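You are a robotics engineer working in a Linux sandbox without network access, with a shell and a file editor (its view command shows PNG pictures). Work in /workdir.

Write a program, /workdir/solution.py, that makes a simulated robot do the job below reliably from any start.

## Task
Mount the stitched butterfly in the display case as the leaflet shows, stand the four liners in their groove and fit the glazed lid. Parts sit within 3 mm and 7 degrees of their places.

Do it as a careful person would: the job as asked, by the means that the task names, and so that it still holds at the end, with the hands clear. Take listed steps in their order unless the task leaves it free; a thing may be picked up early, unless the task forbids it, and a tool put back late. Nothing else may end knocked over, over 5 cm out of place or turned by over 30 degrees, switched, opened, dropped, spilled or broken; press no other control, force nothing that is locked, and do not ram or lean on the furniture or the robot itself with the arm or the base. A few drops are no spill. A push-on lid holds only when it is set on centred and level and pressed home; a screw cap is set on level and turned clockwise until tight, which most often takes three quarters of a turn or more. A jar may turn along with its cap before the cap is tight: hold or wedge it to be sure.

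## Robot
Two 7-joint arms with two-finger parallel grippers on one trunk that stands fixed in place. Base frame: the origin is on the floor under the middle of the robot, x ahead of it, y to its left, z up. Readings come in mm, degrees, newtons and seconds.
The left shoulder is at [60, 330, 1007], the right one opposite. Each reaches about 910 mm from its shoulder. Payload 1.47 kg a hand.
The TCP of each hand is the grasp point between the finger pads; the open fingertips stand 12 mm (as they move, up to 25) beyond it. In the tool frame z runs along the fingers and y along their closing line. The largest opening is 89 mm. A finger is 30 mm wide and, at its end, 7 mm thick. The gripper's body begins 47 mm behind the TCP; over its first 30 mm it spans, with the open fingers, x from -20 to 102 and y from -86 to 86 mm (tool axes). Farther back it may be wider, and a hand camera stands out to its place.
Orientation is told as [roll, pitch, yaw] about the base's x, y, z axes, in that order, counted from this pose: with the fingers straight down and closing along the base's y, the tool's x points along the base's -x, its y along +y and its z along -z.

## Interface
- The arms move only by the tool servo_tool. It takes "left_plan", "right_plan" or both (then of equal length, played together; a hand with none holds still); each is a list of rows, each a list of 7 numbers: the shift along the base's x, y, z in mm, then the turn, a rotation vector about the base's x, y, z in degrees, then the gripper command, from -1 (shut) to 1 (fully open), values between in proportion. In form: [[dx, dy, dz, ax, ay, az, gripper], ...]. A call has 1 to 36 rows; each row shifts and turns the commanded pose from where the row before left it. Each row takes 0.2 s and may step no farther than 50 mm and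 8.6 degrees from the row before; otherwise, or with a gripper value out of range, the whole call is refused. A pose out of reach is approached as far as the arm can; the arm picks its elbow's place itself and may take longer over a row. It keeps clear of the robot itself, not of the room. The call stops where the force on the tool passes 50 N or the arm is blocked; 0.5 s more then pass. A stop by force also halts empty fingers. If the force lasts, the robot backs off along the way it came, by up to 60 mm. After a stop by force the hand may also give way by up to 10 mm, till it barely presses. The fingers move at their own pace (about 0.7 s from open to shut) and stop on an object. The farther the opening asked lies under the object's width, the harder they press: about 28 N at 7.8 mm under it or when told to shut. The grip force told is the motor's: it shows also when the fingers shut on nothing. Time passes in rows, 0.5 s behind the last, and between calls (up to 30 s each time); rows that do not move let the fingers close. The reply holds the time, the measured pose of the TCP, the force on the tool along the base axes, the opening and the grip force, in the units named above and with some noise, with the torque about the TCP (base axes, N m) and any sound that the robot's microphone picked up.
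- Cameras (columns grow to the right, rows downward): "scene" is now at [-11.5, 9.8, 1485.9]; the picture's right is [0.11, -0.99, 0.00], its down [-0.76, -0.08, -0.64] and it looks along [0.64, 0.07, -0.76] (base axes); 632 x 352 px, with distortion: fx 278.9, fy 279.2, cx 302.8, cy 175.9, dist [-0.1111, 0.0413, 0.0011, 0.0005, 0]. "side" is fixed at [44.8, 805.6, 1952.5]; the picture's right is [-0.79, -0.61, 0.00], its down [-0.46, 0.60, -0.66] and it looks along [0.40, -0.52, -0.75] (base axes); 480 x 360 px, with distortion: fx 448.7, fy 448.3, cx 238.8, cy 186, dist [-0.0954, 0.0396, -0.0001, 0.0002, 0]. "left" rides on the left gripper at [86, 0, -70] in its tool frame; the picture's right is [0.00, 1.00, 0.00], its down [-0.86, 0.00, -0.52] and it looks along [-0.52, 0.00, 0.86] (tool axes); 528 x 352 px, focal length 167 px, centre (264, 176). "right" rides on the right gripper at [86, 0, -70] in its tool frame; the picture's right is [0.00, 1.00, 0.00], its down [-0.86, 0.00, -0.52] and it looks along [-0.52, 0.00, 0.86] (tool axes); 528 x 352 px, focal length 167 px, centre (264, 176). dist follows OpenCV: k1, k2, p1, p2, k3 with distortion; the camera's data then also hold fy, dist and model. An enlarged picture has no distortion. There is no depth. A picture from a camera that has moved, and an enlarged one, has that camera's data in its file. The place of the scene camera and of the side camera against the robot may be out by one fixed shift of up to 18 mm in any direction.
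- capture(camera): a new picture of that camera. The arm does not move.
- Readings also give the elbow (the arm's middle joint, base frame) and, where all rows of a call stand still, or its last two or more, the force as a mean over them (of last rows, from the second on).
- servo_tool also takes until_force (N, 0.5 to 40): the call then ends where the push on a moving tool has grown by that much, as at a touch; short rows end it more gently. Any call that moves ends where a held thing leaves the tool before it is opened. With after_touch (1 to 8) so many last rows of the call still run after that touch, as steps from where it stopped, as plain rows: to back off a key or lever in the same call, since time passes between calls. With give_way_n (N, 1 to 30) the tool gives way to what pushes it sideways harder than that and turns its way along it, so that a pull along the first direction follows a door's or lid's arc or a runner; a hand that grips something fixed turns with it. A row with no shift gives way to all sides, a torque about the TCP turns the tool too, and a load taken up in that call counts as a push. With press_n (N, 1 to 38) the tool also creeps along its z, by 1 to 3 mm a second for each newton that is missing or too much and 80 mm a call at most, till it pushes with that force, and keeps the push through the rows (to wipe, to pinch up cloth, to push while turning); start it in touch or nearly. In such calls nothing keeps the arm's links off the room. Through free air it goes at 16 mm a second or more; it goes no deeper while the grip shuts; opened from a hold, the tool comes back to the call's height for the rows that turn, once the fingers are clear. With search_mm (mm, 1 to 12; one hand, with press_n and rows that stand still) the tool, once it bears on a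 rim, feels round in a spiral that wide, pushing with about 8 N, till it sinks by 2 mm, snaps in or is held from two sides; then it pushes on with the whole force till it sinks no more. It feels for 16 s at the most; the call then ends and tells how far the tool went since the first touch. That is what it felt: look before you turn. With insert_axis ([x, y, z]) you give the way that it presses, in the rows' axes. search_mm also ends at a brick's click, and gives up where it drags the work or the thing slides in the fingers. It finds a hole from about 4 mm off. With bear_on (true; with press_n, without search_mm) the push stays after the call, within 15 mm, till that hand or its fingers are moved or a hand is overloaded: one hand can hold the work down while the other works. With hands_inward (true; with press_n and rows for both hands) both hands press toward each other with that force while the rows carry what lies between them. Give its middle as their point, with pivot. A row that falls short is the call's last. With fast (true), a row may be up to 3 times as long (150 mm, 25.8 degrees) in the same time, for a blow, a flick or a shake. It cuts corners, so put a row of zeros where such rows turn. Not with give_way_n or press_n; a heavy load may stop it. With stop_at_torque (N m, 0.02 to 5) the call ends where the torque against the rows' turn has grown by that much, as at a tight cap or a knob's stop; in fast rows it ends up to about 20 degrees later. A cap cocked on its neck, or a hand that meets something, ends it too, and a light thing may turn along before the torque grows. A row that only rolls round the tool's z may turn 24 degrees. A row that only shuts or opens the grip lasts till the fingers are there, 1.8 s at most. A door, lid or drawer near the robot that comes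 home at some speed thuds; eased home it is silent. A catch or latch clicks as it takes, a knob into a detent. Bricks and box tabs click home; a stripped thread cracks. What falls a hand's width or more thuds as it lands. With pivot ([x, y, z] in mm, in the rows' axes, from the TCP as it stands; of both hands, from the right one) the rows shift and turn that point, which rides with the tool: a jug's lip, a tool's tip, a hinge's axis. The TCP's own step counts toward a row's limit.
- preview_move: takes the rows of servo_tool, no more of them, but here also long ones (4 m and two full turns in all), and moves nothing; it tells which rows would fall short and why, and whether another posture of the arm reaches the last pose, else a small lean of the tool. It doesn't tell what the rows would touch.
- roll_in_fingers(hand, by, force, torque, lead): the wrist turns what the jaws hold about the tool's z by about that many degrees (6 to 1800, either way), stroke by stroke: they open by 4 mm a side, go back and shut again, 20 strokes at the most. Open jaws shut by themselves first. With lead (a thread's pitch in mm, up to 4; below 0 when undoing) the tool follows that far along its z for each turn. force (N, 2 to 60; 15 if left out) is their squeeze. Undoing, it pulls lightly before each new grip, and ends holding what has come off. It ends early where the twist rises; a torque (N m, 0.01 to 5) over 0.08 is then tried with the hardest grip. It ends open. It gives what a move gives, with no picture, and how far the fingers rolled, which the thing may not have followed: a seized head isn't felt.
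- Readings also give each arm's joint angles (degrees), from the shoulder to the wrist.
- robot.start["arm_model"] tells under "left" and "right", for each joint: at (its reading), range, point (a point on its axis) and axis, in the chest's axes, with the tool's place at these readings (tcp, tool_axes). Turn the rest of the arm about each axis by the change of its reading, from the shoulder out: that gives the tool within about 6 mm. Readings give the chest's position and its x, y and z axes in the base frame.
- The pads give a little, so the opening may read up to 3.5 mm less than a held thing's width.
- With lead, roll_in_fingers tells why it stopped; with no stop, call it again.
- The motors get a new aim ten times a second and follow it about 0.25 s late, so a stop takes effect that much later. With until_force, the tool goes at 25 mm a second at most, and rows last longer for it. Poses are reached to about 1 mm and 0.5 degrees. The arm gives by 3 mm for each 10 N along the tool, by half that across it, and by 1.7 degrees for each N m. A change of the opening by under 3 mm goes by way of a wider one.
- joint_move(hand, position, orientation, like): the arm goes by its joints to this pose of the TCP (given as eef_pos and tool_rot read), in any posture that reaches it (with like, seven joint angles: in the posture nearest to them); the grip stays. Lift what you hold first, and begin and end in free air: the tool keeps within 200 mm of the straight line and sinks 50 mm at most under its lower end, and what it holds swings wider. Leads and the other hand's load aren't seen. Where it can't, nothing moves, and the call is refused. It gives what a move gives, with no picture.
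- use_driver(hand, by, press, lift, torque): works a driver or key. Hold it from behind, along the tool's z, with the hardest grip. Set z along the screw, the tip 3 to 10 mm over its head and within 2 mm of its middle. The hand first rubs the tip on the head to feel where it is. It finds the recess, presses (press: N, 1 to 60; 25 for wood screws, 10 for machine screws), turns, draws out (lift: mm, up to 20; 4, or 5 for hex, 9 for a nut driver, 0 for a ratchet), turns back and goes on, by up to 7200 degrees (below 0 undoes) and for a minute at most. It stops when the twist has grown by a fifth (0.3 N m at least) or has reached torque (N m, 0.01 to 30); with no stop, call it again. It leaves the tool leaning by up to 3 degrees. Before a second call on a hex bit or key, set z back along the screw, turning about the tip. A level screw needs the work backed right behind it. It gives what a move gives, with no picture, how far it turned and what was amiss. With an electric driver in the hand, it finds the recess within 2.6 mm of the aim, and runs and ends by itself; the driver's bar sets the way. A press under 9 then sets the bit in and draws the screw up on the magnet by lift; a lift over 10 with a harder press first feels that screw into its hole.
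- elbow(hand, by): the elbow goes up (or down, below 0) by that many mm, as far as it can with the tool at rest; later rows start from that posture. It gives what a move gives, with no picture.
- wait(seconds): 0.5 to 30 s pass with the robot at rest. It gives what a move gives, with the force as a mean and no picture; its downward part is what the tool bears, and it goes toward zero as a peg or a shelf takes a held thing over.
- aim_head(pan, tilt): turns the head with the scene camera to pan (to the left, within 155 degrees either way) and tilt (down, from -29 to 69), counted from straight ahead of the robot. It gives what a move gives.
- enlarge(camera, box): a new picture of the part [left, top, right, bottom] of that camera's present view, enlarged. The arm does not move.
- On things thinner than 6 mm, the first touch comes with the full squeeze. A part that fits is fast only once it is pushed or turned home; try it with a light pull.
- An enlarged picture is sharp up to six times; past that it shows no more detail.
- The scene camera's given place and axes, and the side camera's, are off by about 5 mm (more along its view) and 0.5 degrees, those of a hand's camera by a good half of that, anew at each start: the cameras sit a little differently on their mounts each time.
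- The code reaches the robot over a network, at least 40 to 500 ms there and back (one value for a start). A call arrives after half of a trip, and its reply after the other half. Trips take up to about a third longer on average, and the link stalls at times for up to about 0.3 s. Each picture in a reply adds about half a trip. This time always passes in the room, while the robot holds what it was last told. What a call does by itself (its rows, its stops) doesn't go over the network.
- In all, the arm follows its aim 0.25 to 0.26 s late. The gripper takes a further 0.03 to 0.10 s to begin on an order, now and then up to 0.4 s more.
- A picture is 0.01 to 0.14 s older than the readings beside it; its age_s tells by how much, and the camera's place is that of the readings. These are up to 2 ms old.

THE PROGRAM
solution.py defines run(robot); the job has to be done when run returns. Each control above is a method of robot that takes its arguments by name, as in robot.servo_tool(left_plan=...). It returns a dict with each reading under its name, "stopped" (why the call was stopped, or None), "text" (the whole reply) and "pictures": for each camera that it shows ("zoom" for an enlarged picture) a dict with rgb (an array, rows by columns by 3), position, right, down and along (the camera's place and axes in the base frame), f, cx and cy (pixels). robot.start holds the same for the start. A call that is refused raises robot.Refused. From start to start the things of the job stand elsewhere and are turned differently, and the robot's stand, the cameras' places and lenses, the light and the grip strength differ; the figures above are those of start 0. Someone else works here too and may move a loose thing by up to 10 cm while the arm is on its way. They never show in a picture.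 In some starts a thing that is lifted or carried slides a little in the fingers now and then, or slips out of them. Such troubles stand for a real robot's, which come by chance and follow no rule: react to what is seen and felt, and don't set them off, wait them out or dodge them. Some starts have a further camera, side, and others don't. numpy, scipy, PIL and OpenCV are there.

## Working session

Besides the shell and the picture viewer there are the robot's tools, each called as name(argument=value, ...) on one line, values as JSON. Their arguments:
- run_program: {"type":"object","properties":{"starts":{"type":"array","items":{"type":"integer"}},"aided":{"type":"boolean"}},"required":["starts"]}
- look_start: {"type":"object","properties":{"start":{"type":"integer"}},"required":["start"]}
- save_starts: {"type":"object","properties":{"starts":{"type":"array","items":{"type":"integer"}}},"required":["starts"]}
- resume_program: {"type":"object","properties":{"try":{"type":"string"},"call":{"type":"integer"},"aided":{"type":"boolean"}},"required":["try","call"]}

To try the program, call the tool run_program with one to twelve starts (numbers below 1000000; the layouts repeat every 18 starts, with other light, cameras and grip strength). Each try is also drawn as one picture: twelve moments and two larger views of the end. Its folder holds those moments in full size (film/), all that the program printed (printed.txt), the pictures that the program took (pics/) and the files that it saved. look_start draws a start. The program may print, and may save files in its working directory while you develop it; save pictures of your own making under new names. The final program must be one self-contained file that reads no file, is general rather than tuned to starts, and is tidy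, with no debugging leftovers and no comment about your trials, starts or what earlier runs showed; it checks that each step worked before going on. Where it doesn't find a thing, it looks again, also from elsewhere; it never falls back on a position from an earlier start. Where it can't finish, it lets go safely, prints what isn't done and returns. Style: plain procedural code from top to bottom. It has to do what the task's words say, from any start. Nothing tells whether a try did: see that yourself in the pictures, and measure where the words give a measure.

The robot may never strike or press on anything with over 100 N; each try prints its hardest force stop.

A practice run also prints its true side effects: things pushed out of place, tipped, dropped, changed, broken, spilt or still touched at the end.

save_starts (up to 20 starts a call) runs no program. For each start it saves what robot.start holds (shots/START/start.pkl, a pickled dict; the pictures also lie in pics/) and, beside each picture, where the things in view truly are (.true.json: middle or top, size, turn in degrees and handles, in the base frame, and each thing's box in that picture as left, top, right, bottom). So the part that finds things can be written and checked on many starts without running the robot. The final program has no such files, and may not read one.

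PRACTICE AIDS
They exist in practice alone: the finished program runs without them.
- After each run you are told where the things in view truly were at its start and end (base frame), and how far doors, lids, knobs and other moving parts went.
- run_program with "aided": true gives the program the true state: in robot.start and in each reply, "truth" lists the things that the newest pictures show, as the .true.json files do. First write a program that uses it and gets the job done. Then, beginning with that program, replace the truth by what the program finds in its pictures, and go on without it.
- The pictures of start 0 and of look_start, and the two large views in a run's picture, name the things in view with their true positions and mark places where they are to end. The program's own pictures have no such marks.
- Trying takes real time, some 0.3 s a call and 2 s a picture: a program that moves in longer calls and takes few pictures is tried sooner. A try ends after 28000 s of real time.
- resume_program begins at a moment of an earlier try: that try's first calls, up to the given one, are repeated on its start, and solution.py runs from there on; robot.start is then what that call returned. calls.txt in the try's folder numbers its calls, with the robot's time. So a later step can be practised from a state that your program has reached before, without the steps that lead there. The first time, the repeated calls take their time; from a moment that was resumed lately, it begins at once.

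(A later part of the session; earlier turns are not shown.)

```bash
cd /workdir; cat src/5_find.py src/6_job.py
```

```text
# ---------------------------------------------------------------- finding things

FLAT = [10, 10, 0, 0, 0, 8]


def report(name):
    print(name, "not found")


def without(pics, names):
    """The pictures, with what these things cover left out of any fit."""
    covered = [solid for name in names for solid in solids(name, STATE["at"][name])]
    return [{**pic, "blockers": pic["blockers"] + covered} for pic in pics]


def follow(name, pose, pics, spread, reach=4):
    """A thing's exact pose from pictures that show it near this pose, or None."""
    thing = THINGS[name]
    if thing["kind"] == "wing":
        return follow_wing(name, pose, pics[0])
    if name == "case":
        pics = without(pics, STATE["mounted"])
    pose, share = fit(thing.get("strip", thing["shape"]), pose, pics, spread, reach, 1 if "strip" in thing else -1)
    return pose if share > 0.55 else None


def survey():
    """A picture of the whole work place, with the arms out of the way."""
    for hand in SIDE:
        park(hand)
    return look("scene", box((400, 850), (-520, 520), [STATE["table"]]))


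def rough_places(name, expected):
    """Where a large thing may be: where it was last seen, then what looks like it in a new survey."""
    if name in STATE["at"]:
        yield STATE["at"][name]
    for _ in range(2):
        found = sightings(name, survey(), (620, 0), 520)
        yield from sorted(found[:2], key=lambda pose: norm(pose[:2, 3] - expected[:2])) + found[2:3]


def find_large(name, hand, expected):
    for guess in rough_places(name, expected):
        pic = look_down(hand, carry(guess, [0, 0, 20]), 150, 250, -20)
        for rough in sightings(name, pic, guess[:3, 3], 110)[:2]:
            spread = FLAT if STATE["calibrated"] else [10, 10, 20, 0, 0, 8]
            pics = without([pic], STATE["mounted"] if name == "case" else [])
            pose, share = max((fit(THINGS[name]["shape"], rough @ turn(z=angle), pics, spread, 16)
                               for angle in ((0, 180) if name == "case" and name not in STATE["at"] else (0,))),
                              key=lambda result: result[1])
            if share > 0.6:
                STATE["at"][name] = pose
                return pose
    raise Unfinished("the " + name + " isn't to be seen")


def calibrate():
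    """Finds how the three cameras really sit, from pictures of the empty case. Tells whether they agree."""
    case, shape, shots = STATE["at"]["case"], THINGS["case"]["shape"], []
    middle = carry(case, [0, 0, PAD])
    for hand in ("right", "left"):
        for radius, height, ahead, tilt, swing in ((140, 270, 20, 10, 0), (65, 135, 50, 0, 60), (90, 170, -110, 50, 0),
                                                   (65, 135, 50, 0, -30), (110, 190, 0, 25, -110)):
            shots.append((hand, look_down(hand, middle, radius, height, ahead, tilt, swing * SIDE[hand])))
        park(hand)
    pic = look("scene", middle + ring(150))
    for rough in sightings("case", pic, middle, 60)[:1]:
        seen, _ = fit(shape, shift(*rough[:2, 3] - case[:2, 3]) @ case, [pic], FLAT, 16)
        STATE["mount"]["scene"] = offset(pic["given"], shift(*case[:3, 3] - seen[:3, 3]) @ pic["pose"])
    shots.append(("scene", pic))
    cameras = list(STATE["mount"])

    def placed(change):
        return [{**pic, "pose": nudged(pic["given"], STATE["mount"][camera] + change[cameras.index(camera)])} for camera, pic in shots]

    for reach in (8, 4, 2.5, 1.5, 1, 1):
        marks = [edge_marks(shape, case, pic, reach, -1) for pic in placed(np.zeros((3, 6)))]
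        change = solve(lambda change: np.concatenate([edge_misfit(m, nudged(case, change[18:]), pic) for m, pic
                                                      in zip(marks, placed(change[:18].reshape(3, 6)))]),
                       [5, 5, 5, 0.5, 0.5, 0.5] * 3 + [5, 5, 5, 0, 0, 3], reach / 5)
        for camera, part in zip(cameras, change[:18].reshape(3, 6)):
            STATE["mount"][camera] = STATE["mount"][camera] + part
        case = nudged(case, change[18:])
    STATE["at"]["case"], STATE["table"] = case, case[2, 3]
    STATE["calibrated"] = min(fit(shape, case, [pic], [0.01] * 6, 1)[1] for pic in placed(np.zeros((3, 6)))) > 0.6
    return STATE["calibrated"]


def two_views(hand, target):
    swing = np.degrees(np.arctan2(*from_shoulder(hand, target)[1::-1]))
    return [look_down(hand, target, 52, 160, ahead, tilt, swing) for ahead, tilt in ((-10, 30), (75, 10))]


def identify_wing(names, guess):
    face = guess @ shift(z=THINGS[names[0]]["top"] + 3)
    pics = two_views("left", face[:3, 3])
    face = surface(pics, face, ring(22))
    found = read_wing(pics[0], face, names) if face is not None else None
    if found:
        learn_wing(*found, pics[0])
    return found


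def identify_body(guess):
    pics = two_views("left", carry(guess, [0, 0, 25]))
    options = []
    for rough in sightings("body", pics[0], guess[:3, 3], 20)[:1]:
        for middle in (rough, rough @ turn(z=180)):
            options.append(fit(THINGS["body"]["shape"], middle @ shift(0, 2.5, 3), pics, [5, 5, 6, 0, 0, 10], 10))
            options += [fit(THINGS["body"]["shape"], middle @ shift(z=5) @ turn(y=angle) @ shift(0, 2.5, -28.2), pics, [5] * 6, 10)
                        for angle in (-90, 90)]
    pose, share = max(options, key=lambda result: result[1], default=(None, 0))
    return ("body", pose) if share > 0.6 else None


def find_part(names):
    """Looks for one of these parts of the butterfly, from several places. Gives its name and pose."""
    case = STATE["at"]["case"]
    places = [STATE["at"][name][:3, 3] for name in names if name in STATE["at"]]
    places += [carry(case, [x, y, 0]) for x, y in ((-250, 0), (-130, -50), (-250, 120), (-380, -40), (0, 0))]
    for place in places:
        pic = look_down("left", np.r_[place[:2], STATE["table"] + 20], 190, 300, 0)
        for guess in sightings(names[0], pic, place, 200)[:3]:
            taken = [STATE["at"][name][:2, 3] for name in STATE["mounted"] if THINGS[name]["pattern"] == THINGS[names[0]]["pattern"]]
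            if all(norm(guess[:2, 3] - spot) > 18 for spot in taken):
                found = identify_body(guess) if names == ["body"] else identify_wing(names, guess)
                if found:
                    return found
    raise Unfinished("the " + names[0] + " isn't to be seen")


def find_liner(name):
    block = find_large("block", "right", STATE["at"]["block"][:3, 3])
    return block @ shift(0, THINGS[name]["row"], 5)


def find(names):
    kind = THINGS[names[0]]["kind"]
    if kind == "lid":
        name, pose = "lid", find_large("lid", "right", STATE["at"]["lid"][:3, 3])
    elif kind == "liner":
        name, pose = names[0], find_liner(names[0])
    else:
        name, pose = find_part(names)
    STATE["at"][name] = pose
    return name


# ---------------------------------------------------------------- handling

def holding(tips, width):
    """The hand's pose whose fingertips lie at this pose when they hold something so wide."""
    return tips @ shift(z=finger_length(width))


def easiest(choices, poses):
    """Of these hands and grips, each also turned half round, the one that suits all of a thing's poses best."""
    options = [(hand, grip @ turn(z=angle)) for hand, grip in choices for angle in (0, 180)]
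    return min(options, key=lambda option: sum(strain(option[0], pose @ option[1]) for pose in poses))


def take_hold(name, hand, grip, width, squeeze=8):
    """Closes the hand on a thing after a last look at it. Tells whether it holds it."""
    pose = STATE["at"][name]
    over = max(corners(name, pose)[:, 2].max() + 8 - carry(pose @ grip, [0, 0, -finger_length(width)])[2], 15)
    travel(hand, shift(z=over) @ pose @ grip, width + 13)
    seen = follow(name, pose, [look(hand, (corners(name, pose) - pose[:3, 3]) * 1.25 + pose[:3, 3])], FLAT, 6)
    if seen is None:
        return False
    STATE["at"][name] = seen
    settle(hand, shift(z=over - 5) @ seen @ grip, [[0, 0, -25]], 0.6)
    if move(hand, [seen @ grip @ inv(hand_pose(hand)) @ STATE["aim"][hand] @ shift(z=0)], step=4, until_force=5):
        set_fingers(hand, width - squeeze)
        if abs(opening(hand) - width + 0.7) < 2.5:
            return True
        set_fingers(hand, width + 10)
    rise(hand, 30)
    return False


def slide(name, hand, grip, width, goals):
    """Drags a thing along the table through these poses."""
    if not take_hold(name, hand, grip, width):
        return False
    held = inv(hand_pose(hand)) @ STATE["at"][name]
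    height = STATE["at"][name][2, 3]
    arrived = move(hand, [upright(goal, height) @ inv(held) for goal in goals], step=5, until_force=15)
    STATE["at"][name] = upright(hand_pose(hand) @ held, height)
    set_fingers(hand, width + 8)
    rise(hand, 30)
    return arrived


def wall_grips(hands, height, places):
    """Grips on the middle of a wall of the case or the lid."""
    return [(hand, holding(turn(z=angle) @ shift(along, -half, height) @ turn(z=90), 10))
            for hand in hands for angle, half in places for along in (-50, 0, 50)]


def work_place(case, block):
    """A place for the case, nearer to the robot, where both hands reach all of it."""
    place = shift(-45, min(0, block[1, 3] - case[1, 3]) - 8) @ case
    while place[0, 3] > block[0, 3] - 15 and min(
            spare_reach(thing["hand"], holding(place @ thing["seat"] @ thing["grip"], thing["width"]))
            for thing in THINGS.values() if "seat" in thing) < 40:
        place = shift(-5) @ place
    return place


def make_room():
    """Slides the lid and the liner block to the right and draws the case forward."""
    case = find_large("case", "right", np.array([700, 0]))
    STATE["table"] = case[2, 3]
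    block = find_large("block", "right", carry(case, [0, -170, 0]))
    STATE["home"] = {"case": case, "block": block}
    place = work_place(case, block)
    nearer = min(0, corners("case", case)[:, 0].min() - corners("block", block)[:, 0].max() - 14)
    aside = shift(nearer, corners("case", place)[:, 1].min() - corners("block", block)[:, 1].max() - 25) @ block
    for _ in range(4):
        lid = find_large("lid", "right", carry(case, [300, -130, 0]))
        gap = corners("block", aside)[:, 1].min() - corners("lid", lid)[:, 1].max()
        goal = shift(min(0, block[0, 3] + 15 - lid[0, 3]), gap - 30) @ lid
        hand, grip = easiest(wall_grips(["right"], 19, ((0, 75), (90, 90), (180, 75), (270, 90))), [lid, goal])
        if gap > 15 or slide("lid", hand, grip, 10, [goal]):
            break
    for _ in range(4):
        hand, grip = easiest([("right", holding(shift(0, -18, 30) @ turn(z=90), 6))], [block, aside])
        if slide("block", hand, grip, 6, [shift(nearer) @ block, aside]):
            break
        find_large("block", "right", block[:3, 3])
    for _ in range(4):
        hand, grip = easiest(wall_grips(SIDE, 22, [(0, 75)]), [case, place])
        park("left" if hand == "right" else "right")
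        if slide("case", hand, grip, 10, [place]):
            break
        find_large("case", hand, case[:3, 3])
    park("left")


def watch(name, hand, held):
    """Looks at the held thing and at the case. Gives the thing's pose in the hand's frame, or None."""
    pose, case = hand_pose(hand) @ held, STATE["at"]["case"]
    pics = [look(hand, (corners(name, pose) - pose[:3, 3]) * 1.3 + pose[:3, 3]), look("scene", carry(case, ring(135) + [0, 0, 30]))]
    spread = [6] * 6 if THINGS[name]["kind"] != "liner" else [6, 1, 6, 0.2, 6, 0.5]
    pose = follow(name, pics[0]["hand"] @ held, pics, spread, 6)
    if pose is None:
        return None
    STATE["at"][name] = pose
    case = follow("case", case, without(pics, [name]), FLAT, 2.5)
    if case is not None:
        STATE["at"]["case"] = case
    return inv(pics[0]["hand"]) @ pose


def insert(name, hand, held):
    """Brings the held thing over its seat and lowers it in. Tells whether it went in."""
    thing = THINGS[name]
    depth = thing["rim"] - thing["seat"][2, 3]
    tips = thing["shape"][-1] if thing["kind"] != "wing" else slab(14, 5, 0, 0)
    for _ in range(4):
        hover = shift(z=depth + 6) @ STATE["at"]["case"] @ thing["seat"]
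        travel(hand, hover @ inv(held), clear=58 - held[2, 3], step=30)
        before, held = held, watch(name, hand, held)
        if held is None:
            return False
        if np.abs(offset(before, held)).max() < 1.5:
            break
    seat = STATE["at"]["case"] @ thing["seat"]
    settle(hand, shift(z=depth + 1.5) @ seat @ inv(held), carry(held, tips))
    lowest = max(-2, corners("left fore wing", shift())[:, 2].max() + 0.5 - thing["grip"][2, 3]) if name == "body" else -2
    sink = (hand_pose(hand) @ held)[2, 3] - seat[2, 3] - lowest
    move(hand, [shift(z=-sink) @ STATE["aim"][hand]], step=1.5, until_force=9)
    left = (hand_pose(hand) @ held)[2, 3] - seat[2, 3]
    if left > max(lowest, 0) + 2.5:
        move(hand, [], rest=5, press_n=10, search_mm=3)
        left = (hand_pose(hand) @ held)[2, 3] - seat[2, 3]
    if left > max(lowest, 0) + 2.5:
        rise(hand, depth + 6 - left)
        return None
    return True


def press_home(name, hand, grip):
    thing = THINGS[name]
    seat = STATE["at"]["case"] @ thing["seat"]
    spots = [(0, -75), (0, 75)] if name == "lid" else [(0, 0)]
    for x, y in spots:
        top = holding(upright(seat @ grip) @ shift(), 0)
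        top[:3, 3] = carry(seat, [x, y, thing["top"] + finger_length(0)])
        travel(hand, shift(z=12) @ top, clear=top[2, 3] + 12 - STATE["table"])
        set_fingers(hand, 0)
        move(hand, [shift(z=-6) @ top], step=2, until_force=15)
        rise(hand, 20)


def check_seated(name, hand):
    thing = THINGS[name]
    pic = look_down(hand, carry(STATE["at"]["case"], [0, 0, 20]), 125, 200, 0)
    STATE["at"][name] = STATE["at"]["case"] @ thing["seat"]
    case = follow("case", STATE["at"]["case"], without([pic], [name] * (name != "lid")), FLAT)
    if case is not None:
        STATE["at"]["case"] = case
    seat = STATE["at"]["case"] @ thing["seat"]
    pose = follow(name, seat, [look(hand, carry(seat, ring(45) + [0, 0, 20]))] if thing["hand"] == "left" else [pic], [3] * 6)
    if pose is None:
        return False
    STATE["at"][name] = pose
    error = offset(seat, pose)
    return norm(error[:3]) < 2.5 and norm(error[3:]) < 5


def mount(names):
    """Puts one of these things into its place in the case."""
    for _ in range(5):
        name = find(names)
        thing = THINGS[name]
        hand, grip = easiest([(thing["hand"], holding(thing["grip"], thing["width"]))],
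                             [STATE["at"][name], STATE["at"]["case"] @ thing["seat"]])
        if not take_hold(name, hand, grip, thing["width"]):
            continue
        held = inv(hand_pose(hand)) @ STATE["at"][name]
        rise(hand, 14, 3)
        for _ in range(3):
            went = insert(name, hand, held)
            if went is not None:
                break
        set_fingers(hand, thing["width"] + 5)
        rise(hand, 25, 5)
        if went:
            press_home(name, hand, grip)
            if check_seated(name, hand):
                STATE["mounted"].append(name)
                return name
        raise Unfinished("the " + name + " doesn't go in")
    raise Unfinished("the " + names[0] + " doesn't go in")


def put_back():
    home = STATE["home"]
    case = STATE["at"]["case"]
    lid = STATE["at"]["lid"]
    goal = home["case"] @ inv(case) @ lid
    hand, grip = easiest(wall_grips(SIDE, 19, [(0, 75)]), [lid, goal])
    park("left" if hand == "right" else "right")
    slide("lid", hand, grip, 10, [goal])
    park("left")
    block = find_large("block", "right", STATE["at"]["block"][:3, 3])
    grip = holding(shift(95 + 16, 0, 4) @ turn(z=90), 70)
    travel("right", block @ shift(8, 0, 25) @ grip, 70)
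    move("right", [block @ shift(8) @ grip], step=5, until_force=8)
    move("right", [block @ grip, upright(home["block"], STATE["table"]) @ grip], step=5, until_force=15)
    move("right", [STATE["aim"]["right"] @ shift(0, -8, 0), STATE["aim"]["right"] @ shift(0, -8, 40)], step=10)
    park("right")


class Unfinished(Exception):
    """The job can't be taken further."""


def begin(robot):
    STATE.update(robot=robot, read=dict(robot.start), table=740.0, calibrated=False, at={}, mounted=[], stitches={},
                 mount={camera: np.zeros(6) for camera in ("left", "right", "scene")}, width={hand: 89 for hand in SIDE})
    STATE["aim"] = {hand: hand_pose(hand) for hand in SIDE}
    STATE["whole"] = {hand: read_picture(robot.start["pictures"][hand], hand) for hand in SIDE}
    STATE["wrist"] = {hand: inv(hand_pose(hand)) @ STATE["whole"][hand]["given"] for hand in SIDE}
    order("aim_head", pan=0, tilt=50)
    STATE["whole"]["scene"] = read_picture(order("capture", camera="scene")["pictures"]["scene"], "scene")


def prepare():
    make_room()
    calibrate()


def run(robot):
    begin(robot)
    try:
        prepare()
        job()
    except Unfinished as reason:
        print("Not done:", reason)


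def job():
    for group in ("hind wing", "hind wing", "fore wing", "fore wing", "body", "far liner", "near liner", "left liner",
                  "right liner", "lid"):
        names = [name for name in THINGS if group in name and name not in STATE["mounted"]]
        if names:
            park("left" if THINGS[names[0]]["hand"] == "right" else "right")
            mount(names)
    put_back()
```

```bash
cd /workdir; cut -c1-260 runs/009_start8/log.txt | head -150; ls runs/009_start8 | head -80
```

```text
[1]   . aim_head  
[2]   . capture  
[2] > make_room
[2]  > find_large case right [700   0]
[3]     . joint_move  [-21.5, -31.3, 1.1, 136.9, 0.7, 74.5, -20.6]
[4]     . joint_move  [-21.3, -31.1, 1.0, 136.8, 0.6, 74.5, -20.3]
[5]     T display case[680, -1, 756]y-87t0 hind wing[512, 220, 755]y-90t0 fore wing[605, 235, 759]y-90t0 hind wing[513, 352, 755]y-90t0 fore wing[605, 337, 759]y-90t0 butterfly body[516, 286, 763]y-90t0 long liner[558, 4, 763]y-90t0 long liner[522, 4, 763]y-90
[6]     . r 13 [ 242.7  443.4 -110.3] g89  (603.4,1.7,909.4|-89.8,24.9) F [0.2, -0.5, -0.9] M [0.03, 0.01, 0.0] w 89.1 0.0
[7]     T liner block[504, 4, 747]y-90t0 butterfly leaflet[880, 15, 873]y-90t0 embroidery hoop[754, 288, 744]y-20t0
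[7]     fit case [7] (677.7,1.0,739.8|-87.1,0.0) d [-1.03 -6.3  -0.24  0.    0.    2.94] share 0.97
[7]     fit case [7] (677.7,1.0,739.7|92.9,0.0) d [ 1.04  6.31 -0.26  0.    0.    2.94] share 0.77
[7]  < find_large (677.7,1.0,739.8|-87.1,0.0) 
[7]  > find_large block right [507.93  -7.69 739.76]
[8]     . r 1 [ 0.   0.  10.4] g89  (603.0,1.8,919.8|-89.8,24.8) F [-0.1, -0.9, -0.6] M [0.01, -0.03, 0.01] w 89.1 0.0
[9]     . joint_move  [-21.5, -31.6, 1.1, 137.3, 0.7, 74.1, -20.9]
[11]     . r 12 [  59.6  447.8 -109.8] g89  (419.7,6.7,906.5|-90.0,24.5) F [-0.1, 0.3, -0.1] M [-0.01, -0.02, 0.02] w 89.1 0.0
[12]     fit block [12] (498.0,5.7,739.7|-89.8,0.0) d [-1.73 -1.97 -0.09  0.    0.    0.23] share 0.98
[12]  < find_large (498.0,5.7,739.7|-89.8,0.0) 
[12]  > find_large lid right [ 563.27 -305.24  739.76]
[13]     . r 1 [ 0.   0.  13.3] g89  (419.7,6.1,921.4|-90.1,24.5) F [0.0, -0.2, 0.5] M [0.01, 0.04, 0.02] w 89.1 0.2
[14]     . joint_move  [-21.6, -31.2, 1.4, 137.0, 0.5, 74.2, -20.4]
[16]     . r 7 [  94.2  195.7 -109.6] g89  (454.8,-243.8,910.6|-89.9,25.0) F [0.4, -1.2, 0.0] M [0.03, -0.01, -0.01] w 89.1 0.2
[17]     fit lid [17] (536.9,-249.8,739.6|-110.7,0.0) d [-2.4   0.07 -0.17  0.    0.   -0.68] share 0.59
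[17]     fit lid [17] (340.1,-147.3,798.0|-89.9,0.0) d [ 3.27 20.08 58.25  0.    0.    0.11] share 0.86
[17]  < find_large (340.1,-147.3,798.0|-89.9,0.0) 
[17]  > slide lid right (90.0,-50.0,43.8|-0.0,0.0) 10 [(340.1,-446.8,798.0|-89.9,0.0)]
[17]   > take_hold lid right (90.0,-50.0,43.8|-0.0,0.0) 10
[18]      . r 5 [-164.6    6.5  -51. ] g23  (288.4,-240.1,858.1|-89.7,0.1) F [0.2, 0.5, -0.2] M [-0.02, 0.01, 0.0] w 23.0 0.1
[19]      fit lid [19] (336.4,-141.7,798.0|-89.7,0.0) d [-5.61 -3.72  0.    0.    0.    0.16] share 0.23
[19]   < take_hold False 
[19]  < slide False 
[19]  > find_large lid right [ 563.27 -305.24  739.76]
[20]     . r 5 [-17.5  92.9 110. ] g89  (272.7,-145.9,969.4|-90.0,25.1) F [-0.2, 0.7, -0.5] M [0.0, -0.02, -0.05] w 88.8 0.1
[21]     fit lid [21] (537.8,-250.2,738.7|-110.8,0.0) d [ 0.85  6.38 -1.09  0.    0.   -0.77] share 0.71
[21]  < find_large (537.8,-250.2,738.7|-110.8,0.0) 
[21]  > slide lid right (-50.0,-75.0,43.8|90.0,0.0) 10 [(513.0,-468.8,738.7|-110.8,0.0)]
[21]   > take_hold lid right (-50.0,-75.0,43.8|90.0,0.0) 10
[22]      . r 14 [ 212.7  -31.  -170. ] g23  (484.6,-173.5,796.2|-20.7,0.3) F [0.5, -0.4, -0.1] M [0.01, 0.01, -0.02] w 23.3 0.0
[23]      T wool pressing mat[840, -420, 746]y-90t0
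[23]      fit lid [23] (537.4,-252.3,738.7|-110.7,0.0) d [2.   0.38 0.   0.   0.   0.06] share 0.59
[24]      . r 3 [ 0.4 -5.5 -1.8] g23  (485.4,-180.0,794.9|-20.7,0.2) F [0.0, 0.4, 0.6] M [0.0, -0.02, -0.03] w 23.3 0.0
[25]      . r 3 [-0.4  1.  -0.5] g23  (485.5,-179.6,796.1|-20.7,0.2) F [0.3, 0.1, -0.6] M [0.0, 0.0, 0.03] w 23.3 0.1
[26]      . r 3 [-0.5  0.6 -1.7] g23  (484.8,-178.8,794.8|-20.7,0.3) F [-0.6, 1.0, 0.7] M [0.01, -0.02, -0.01] w 23.3 0.1
[27]      . r 5 [  0.2  -0.2 -12.4] g23 {'until_force': 5} (484.5,-180.6,782.6|-20.7,0.2) F [-0.7, -1.0, -0.2] M [-0.01, 0.01, 0.02] w 23.3 0.1
[28]      . r 3 [0. 0. 0.] g2  (484.4,-180.6,782.7|-20.7,0.2) F [-0.3, 0.4, 0.0] M [0.06, 0.02, 0.04] w 9.4 15.0
[28]   < take_hold True 
[29]     . r 36 [ -20.5 -178.4    0.5] g2 {'until_force': 15} (461.8,-360.4,782.6|-20.7,0.1) F [-0.6, 0.3, 0.1] M [0.16, -0.04, 0.04] w 9.3 14.9
[30]     . r 9 [ -4.6 -39.6   0.1] g2 {'until_force': 15} (458.6,-400.7,782.7|-20.8,0.2) F [1.0, -0.2, 0.2] M [0.08, -0.06, -0.05] w 9.3 14.4
[31]     . r 3 [0. 0. 0.] g18  (458.6,-400.4,782.7|-20.8,0.2) F [-0.1, -0.4, 0.1] M [-0.01, 0.05, 0.03] w 18.0 0.0
[32]     . r 2 [ 0.  0. 30.] g18  (457.9,-400.3,811.3|-20.8,0.2) F [-0.3, -0.6, -0.4] M [-0.02, 0.0, -0.02] w 18.0 0.0
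[32]  < slide False 
[32]  > find_large lid right [ 563.27 -305.24  739.76]
[33]     . r 14 [-16.3 -71.6  96. ] g89  (441.7,-471.7,907.8|-89.8,24.8) F [-0.7, 0.1, 0.4] M [-0.02, 0.03, 0.01] w 88.9 0.1
[34]     T glazed lid[512, -471, 754]y-111t0
[34]     fit lid [34] (510.1,-469.3,739.7|-110.8,0.0) d [ 1.27 -1.06 -0.08  0.    0.   -0.85] share 0.59
[34]     fit lid [34] (316.1,-308.4,736.3|-89.9,0.0) d [-8.02  8.64 -3.45  0.    0.    0.12] share 0.58
[35]     . r 1 [ 0.  0. 12.] g89  (442.5,-471.6,920.3|-89.8,24.7) F [0.9, 0.0, 0.5] M [0.01, 0.0, 0.03] w 88.9 0.0
[36]     . joint_move  [-21.7, -31.3, 1.3, 137.1, 0.7, 74.2, -20.9]
[38]     . r 5 [  70.6  -23.9 -109.4] g89  (432.8,-463.7,912.4|-89.9,24.7) F [0.5, 0.1, 0.3] M [0.0, 0.01, 0.03] w 88.9 0.1
[39]     fit lid [39] (510.0,-469.2,739.8|-110.9,0.0) d [-3.28  0.97  0.05  0.    0.   -0.85] share 0.58
[39]     fit lid [39] (312.4,-310.3,773.1|-180.0,0.0) d [-16.36  -1.7   33.31   0.     0.     0.05] share 0.53
[40]     . r 13 [170.  467.8  -2.6] g89  (602.8,3.3,909.7|-90.1,25.2) F [0.2, 0.4, -0.1] M [-0.03, 0.0, 0.0] w 88.9 0.1
[41]     fit lid [41] (677.6,0.7,743.7|-87.1,0.0) d [-1.26 -6.3   3.97  0.    0.   -2.06] share 0.71
[41]  < find_large (677.6,0.7,743.7|-87.1,0.0) 
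[41]  > slide lid right (90.0,-50.0,43.8|-0.0,0.0) 10 [(513.0,-450.6,743.7|-87.1,0.0)]
[41]   > take_hold lid right (90.0,-50.0,43.8|-0.0,0.0) 10
[42]      . r 6 [  29.5  -95.8 -105.3] g23  (630.8,-91.6,804.1|-87.3,0.3) F [0.7, 0.2, -0.3] M [0.0, 0.01, 0.0] w 22.8 0.0
[43]      fit lid [43] (674.4,-0.2,743.7|-87.2,0.0) d [ 0.73 -3.29  0.    0.    0.   -0.19] share 0.50
[43]   < take_hold False 
[43]  < slide False 
[43]  > find_large lid right [ 563.27 -305.24  739.76]
[44]     . r 6 [-23.9  92.5 109.3] g89  (607.0,-0.4,912.7|-90.0,25.1) F [-0.5, -0.2, -0.3] M [-0.01, -0.01, 0.0] w 88.6 0.0
[45]     fit lid [45] (677.5,0.9,743.8|-87.1,0.0) d [ 3.76 -4.13  4.05  0.    0.    2.93] share 0.71
[45]  < find_large (677.5,0.9,743.8|-87.1,0.0) 
[45]  > slide lid right (90.0,-50.0,43.8|-0.0,0.0) 10 [(513.0,-450.6,743.8|-87.1,0.0)]
[45]   > take_hold lid right (90.0,-50.0,43.8|-0.0,0.0) 10
[46]      . r 6 [  23.7  -92.3 -109.2] g23  (630.4,-92.0,804.6|-87.3,0.4) F [-0.9, 0.3, -0.2] M [0.0, -0.01, 0.01] w 22.8 0.0
[47]      fit lid [47] (674.4,-0.4,743.8|-87.2,0.0) d [ 1.15 -3.16  0.    0.    0.   -0.16] share 0.51
[47]   < take_hold False 
[47]  < slide False 
[47]  > slide block right (0.0,-18.0,54.7|90.0,0.0) 6 [(498.0,5.7,739.7|-89.8,0.0),(498.0,-226.4,739.7|-89.8,0.0)]
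[47]   > take_hold block right (0.0,-18.0,54.7|90.0,0.0) 6
[48]      . r 14 [-152.1   97.1    4.8] g19  (476.8,5.3,807.5|0.2,0.4) F [0.1, 0.8, 0.1] M [-0.02, -0.02, 0.0] w 18.4 0.0
[49]      T short liner[487, 4, 763]y-90t0
[49]      fit block [49] (502.4,3.6,739.7|-89.9,0.0) d [ 2.12  4.37  0.    0.    0.   -0.17] share 0.55
[49]   < take_hold False 
[49]  < slide False 
[49]  > find_large block right [498.03   5.73 739.67]
[50]     . r 17 [-47.9   0.5 102.2] g89  (431.5,3.8,911.6|-89.9,24.9) F [0.2, 0.5, -0.8] M [-0.05, -0.03, -0.02] w 88.4 0.0
[51]     fit block [51] (496.4,5.8,739.8|-89.8,0.0) d [-0.1  -1.68  0.03  0.    0.    0.22] share 0.70
[51]  < find_large (496.4,5.8,739.8|-89.8,0.0) 
[51]  > slide block right (0.0,-18.0,54.7|90.0,0.0) 6 [(498.0,5.7,739.7|-89.8,0.0),(498.0,-226.4,739.7|-89.8,0.0)]
[51]   > take_hold block right (0.0,-18.0,54.7|90.0,0.0) 6
[52]      . r 17 [  46.9    2.  -102.1] g19  (477.7,5.7,808.4|-0.1,0.2) F [0.7, 0.4, 0.0] M [-0.02, -0.01, 0.02] w 19.1 0.1
[53]      fit block [53] (502.6,3.5,739.8|-89.9,0.0) d [ 2.38  6.26  0.    0.    0.   -0.13] share 0.55
[53]   < take_hold False 
[53]  < slide False 
[53]  > find_large block right [498.03   5.73 739.67]
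[54]     . r 17 [-51.2   0.2 100.3] g89  (427.2,6.3,910.0|-90.4,25.1) F [0.3, -0.3, -0.2] M [-0.02, 0.01, 0.05] w 88.8 0.0
[55]     fit block [55] (496.8,6.1,739.7|-89.8,0.0) d [-0.22 -3.5  -0.03  0.    0.    0.15] share 0.71
[55]  < find_large (496.8,6.1,739.7|-89.8,0.0) 
[55]  > slide block right (0.0,-18.0,54.7|90.0,0.0) 6 [(498.0,5.7,739.7|-89.8,0.0),(498.0,-226.4,739.7|-89.8,0.0)]
[55]   > take_hold block right (0.0,-18.0,54.7|90.0,0.0) 6
[56]      . r 17 [  51.7    0.1 -100.4] g19  (478.5,6.3,807.8|-0.1,0.1) F [0.4, -0.1, 0.9] M [0.06, 0.0, -0.02] w 19.0 0.0
[57]      fit block [57] (503.0,3.6,739.7|-89.9,0.0) d [ 2.48  6.13  0.    0.    0.   -0.01] share 0.44
[57]   < take_hold False 
[57]  < slide False 
[57]  > find_large block right [498.03   5.73 739.67]
[58]     . r 17 [-51.2   0.1 100.3] g89  (426.8,6.3,909.7|-90.2,25.2) F [-1.2, -0.3, 0.5] M [-0.02, 0.01, 0.0] w 88.8 0.0
[59]     fit block [59] (496.8,5.9,739.9|-89.8,0.0) d [ 0.12 -4.01  0.12  0.    0.    0.19] share 0.71
[59]  < find_large (496.8,5.9,739.9|-89.8,0.0) 
[59]  > slide block right (0.0,-18.0,54.7|90.0,0.0) 6 [(498.0,5.7,739.7|-89.8,0.0),(498.0,-226.4,739.7|-89.8,0.0)]
[59]   > take_hold block right (0.0,-18.0,54.7|90.0,0.0) 6
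[60]      . r 17 [  51.2   -0.3 -100.2] g19  (476.9,5.1,807.9|0.0,0.1) F [-0.1, -0.5, 0.1] M [-0.01, 0.0, -0.04] w 18.5 0.1
[61]      fit block [61] (502.5,3.4,739.9|-89.9,0.0) d [ 2.58  5.68  0.    0.    0.   -0.11] share 0.58
[62]      . r 4 [ 7.6 -1.8 -3.3] g19  (484.6,3.7,804.1|-0.0,0.1) F [0.6, 0.5, 0.1] M [0.02, 0.01, 0.0] w 18.5 0.0
[63]      . r 4 [-0.1 -0.4 -9.5] g19 {'until_force': 5} (485.2,5.2,795.4|-0.0,0.1) F [0.0, -0.8, 0.3] M [0.0, 0.01, -0.01] w 18.5 0.1
[64]      . r 2 [ 0.  0. 30.] g19  (484.9,5.5,824.8|-0.0,0.1) F [-0.3, -0.5, 0.6] M [-0.01, 0.01, 0.0] w 18.5 0.1
[64]   < take_hold False 
[64]  < slide False 
[64]  > find_large block right [498.03   5.73 739.67]
[65]     . r 17 [-51.8  -1.7  84.5] g89  (432.2,1.7,910.4|-89.8,25.1) F [0.2, 0.5, 0.5] M [-0.03, 0.02, 0.02] w 88.6 0.1
[66]     fit block [66] (496.2,5.6,739.8|-89.8,0.0) d [ 1.75 -2.34  0.03  0.    0.    0.21] share 0.73
[66]  < find_large (496.2,5.6,739.8|-89.8,0.0) 
[67]    . joint_move  [-22.3, -31.2, 1.9, 136.9, 0.8, 74.3, -20.9]
[67]  > slide case left (-50.0,-75.0,46.8|-90.0,0.0) 10 [(592.7,-7.0,739.8|-87.1,0.0)]
[67]   > take_hold case left (-50.0,-75.0,46.8|-90.0,0.0) 10
[68]      . l 13 [ 240.5 -392.6 -215.9] g23  (598.0,46.0,801.8|-177.2,0.2) F [-0.5, 0.0, -0.5] M [-0.01, 0.05, 0.03] w 22.9 0.0
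[69]      T embroidery hoop[923, 302, 744]y40t0
[69]      fit case [69] (679.2,-0.0,739.8|-87.0,0.0) d [1.13 1.42 0.   0.   0.   0.1 ] share 0.84
[70]      . l 3 [ 3.6 -0.1 -2.3] g23  (602.1,47.3,801.1|-176.7,0.2) F [-0.8, -0.5, -0.8] M [0.01, 0.01, -0.02] w 22.9 0.1
[71]      . l 3 [-0.5 -1.4 -1.6] g23  (603.3,45.6,799.6|-177.2,0.3) F [1.0, -0.2, 0.5] M [-0.01, 0.03, 0.0] w 22.9 0.0
[72]      . l 3 [-1.7  0.3 -0.1] g23  (601.5,45.8,799.8|-177.2,0.2) F [-0.5, -0.3, -0.8] M [0.01, -0.04, 0.06] w 22.9 0.0
[73]      . l 5 [  0.1   0.1 -13.3] g23 {'until_force': 5} (602.7,45.8,786.8|-176.7,0.2) F [-0.2, -0.2, 0.6] M [0.0, 0.01, 0.02] w 22.9 0.1
[74]      . l 3 [0. 0. 0.] g2  (602.6,45.7,786.8|-176.9,0.2) F [-0.2, -0.6, 0.2] M [0.02, -0.02, -0.11] w 10.0 18.3
[74]   < take_hold True 
[75]     . l 19 [-85.6  -7.2   0.5] g2 {'until_force': 15} (517.2,38.4,786.8|-176.8,0.1) F [1.0, 0.1, -0.3] M [0.07, -0.03, 0.12] w 10.0 18.7
[76]     . l 3 [0. 0. 0.] g18  (517.3,38.4,786.8|-176.8,0.5) F [0.2, 0.0, 0.4] M [0.01, -0.02, 0.0] w 17.3 0.1
[77]     . l 2 [ 0.  0. 30.] g18  (517.0,40.0,816.4|-176.8,0.5) F [-1.2, -0.3, 0.3] M [0.03, 0.0, -0.01] w 17.3 0.1
[77]  < slide True 
[78]    . l 3 [  0.    0.  103.4] g18  (516.7,37.6,920.4|-176.8,0.5) F [0.4, 0.1, -1.0] M [-0.01, -0.01, 0.0] w 17.3 0.0
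[79]    . joint_move  [-21.3, -31.3, 0.7, 137.0, 0.7, 74.4, -20.6]
[79] > calibrate
[80]    . r 12 [180.2 432.7 -80. ] g89  (542.6,-8.4,937.1|-90.2,9.8) F [-0.5, -0.1, -0.1] M [0.01, 0.01, 0.01] w 88.6 0.1
[81]    T display case[595, -8, 756]y-87t0 long liner[494, 0, 764]y-85t11 long liner[461, -3, 763]y-85t0 short liner[425, -6, 763]y-85t0 short liner[389, -9, 763]y-85t0 liner block[443, -5, 747]y-85t0
[82]    . r 11 [  33.1   33.1 -118.1] g89  (574.7,26.2,822.9|-149.8,0.2) F [0.4, -0.1, -0.8] M [-0.02, -0.03, 0.0] w 88.6 0.1
[84]    . r 17 [-93.  -33.4 -10.5] g89  (481.4,-6.6,811.1|-90.1,50.1) F [-0.2, 0.4, -0.1] M [0.02, -0.02, 0.04] w 88.6 0.0
[86]    . r 13 [ 80.4 -18.4   6.6] g89  (561.4,-26.6,818.0|-59.8,0.2) F [0.2, 0.4, -0.6] M [-0.05, 0.01, -0.02] w 88.6 0.1
[88]    . r 16 [ 48.6 -27.9  24.9] g89  (610.7,-53.8,841.8|19.8,25.0) F [0.0, -0.3, -0.1] M [-0.02, 0.01, 0.06] w 88.6 0.1
[90]    . r 2 [ 0.  0. 78.] g89  (609.9,-54.2,923.5|19.8,24.9) F [0.3, 0.5, -0.4] M [-0.02, -0.02, 0.01] w 88.6 0.1
calls.txt
film
film.png
log.txt
look005.pkl
look007.pkl
look010.pkl
look012.pkl
look015.pkl
look017.pkl
look019.pkl
look021.pkl
look023.pkl
look034.pkl
look037.pkl
look039.pkl
look041.pkl
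look043.pkl
look045.pkl
look047.pkl
look049.pkl
look051.pkl
look053.pkl
look055.pkl
look057.pkl
look059.pkl
look061.pkl
look066.pkl
look069.pkl
look081.pkl
look083.pkl
look085.pkl
look087.pkl
look089.pkl
look093.pkl
look095.pkl
look097.pkl
look099.pkl
look101.pkl
look104.pkl
look106.pkl
look108.pkl
look110.pkl
look112.pkl
look121.pkl
look122.pkl
ov007_001_case.jpg
ov007_002_case.jpg
ov012_003_block.jpg
ov017_004_lid.jpg
ov017_005_lid.jpg
ov019_006_lid.jpg
ov021_007_lid.jpg
ov023_008_lid.jpg
ov034_009_lid.jpg
ov034_010_lid.jpg
ov039_011_lid.jpg
ov039_012_lid.jpg
ov041_013_lid.jpg
ov043_014_lid.jpg
ov045_015_lid.jpg
ov047_016_lid.jpg
ov049_017_block.jpg
ov051_018_block.jpg
ov053_019_block.jpg
ov055_020_block.jpg
ov057_021_block.jpg
ov059_022_block.jpg
ov061_023_block.jpg
ov066_024_block.jpg
ov069_025_case.jpg
ov104_026_case.jpg
pics
printed.txt
solution.py
state079.pkl
state104.pkl
```

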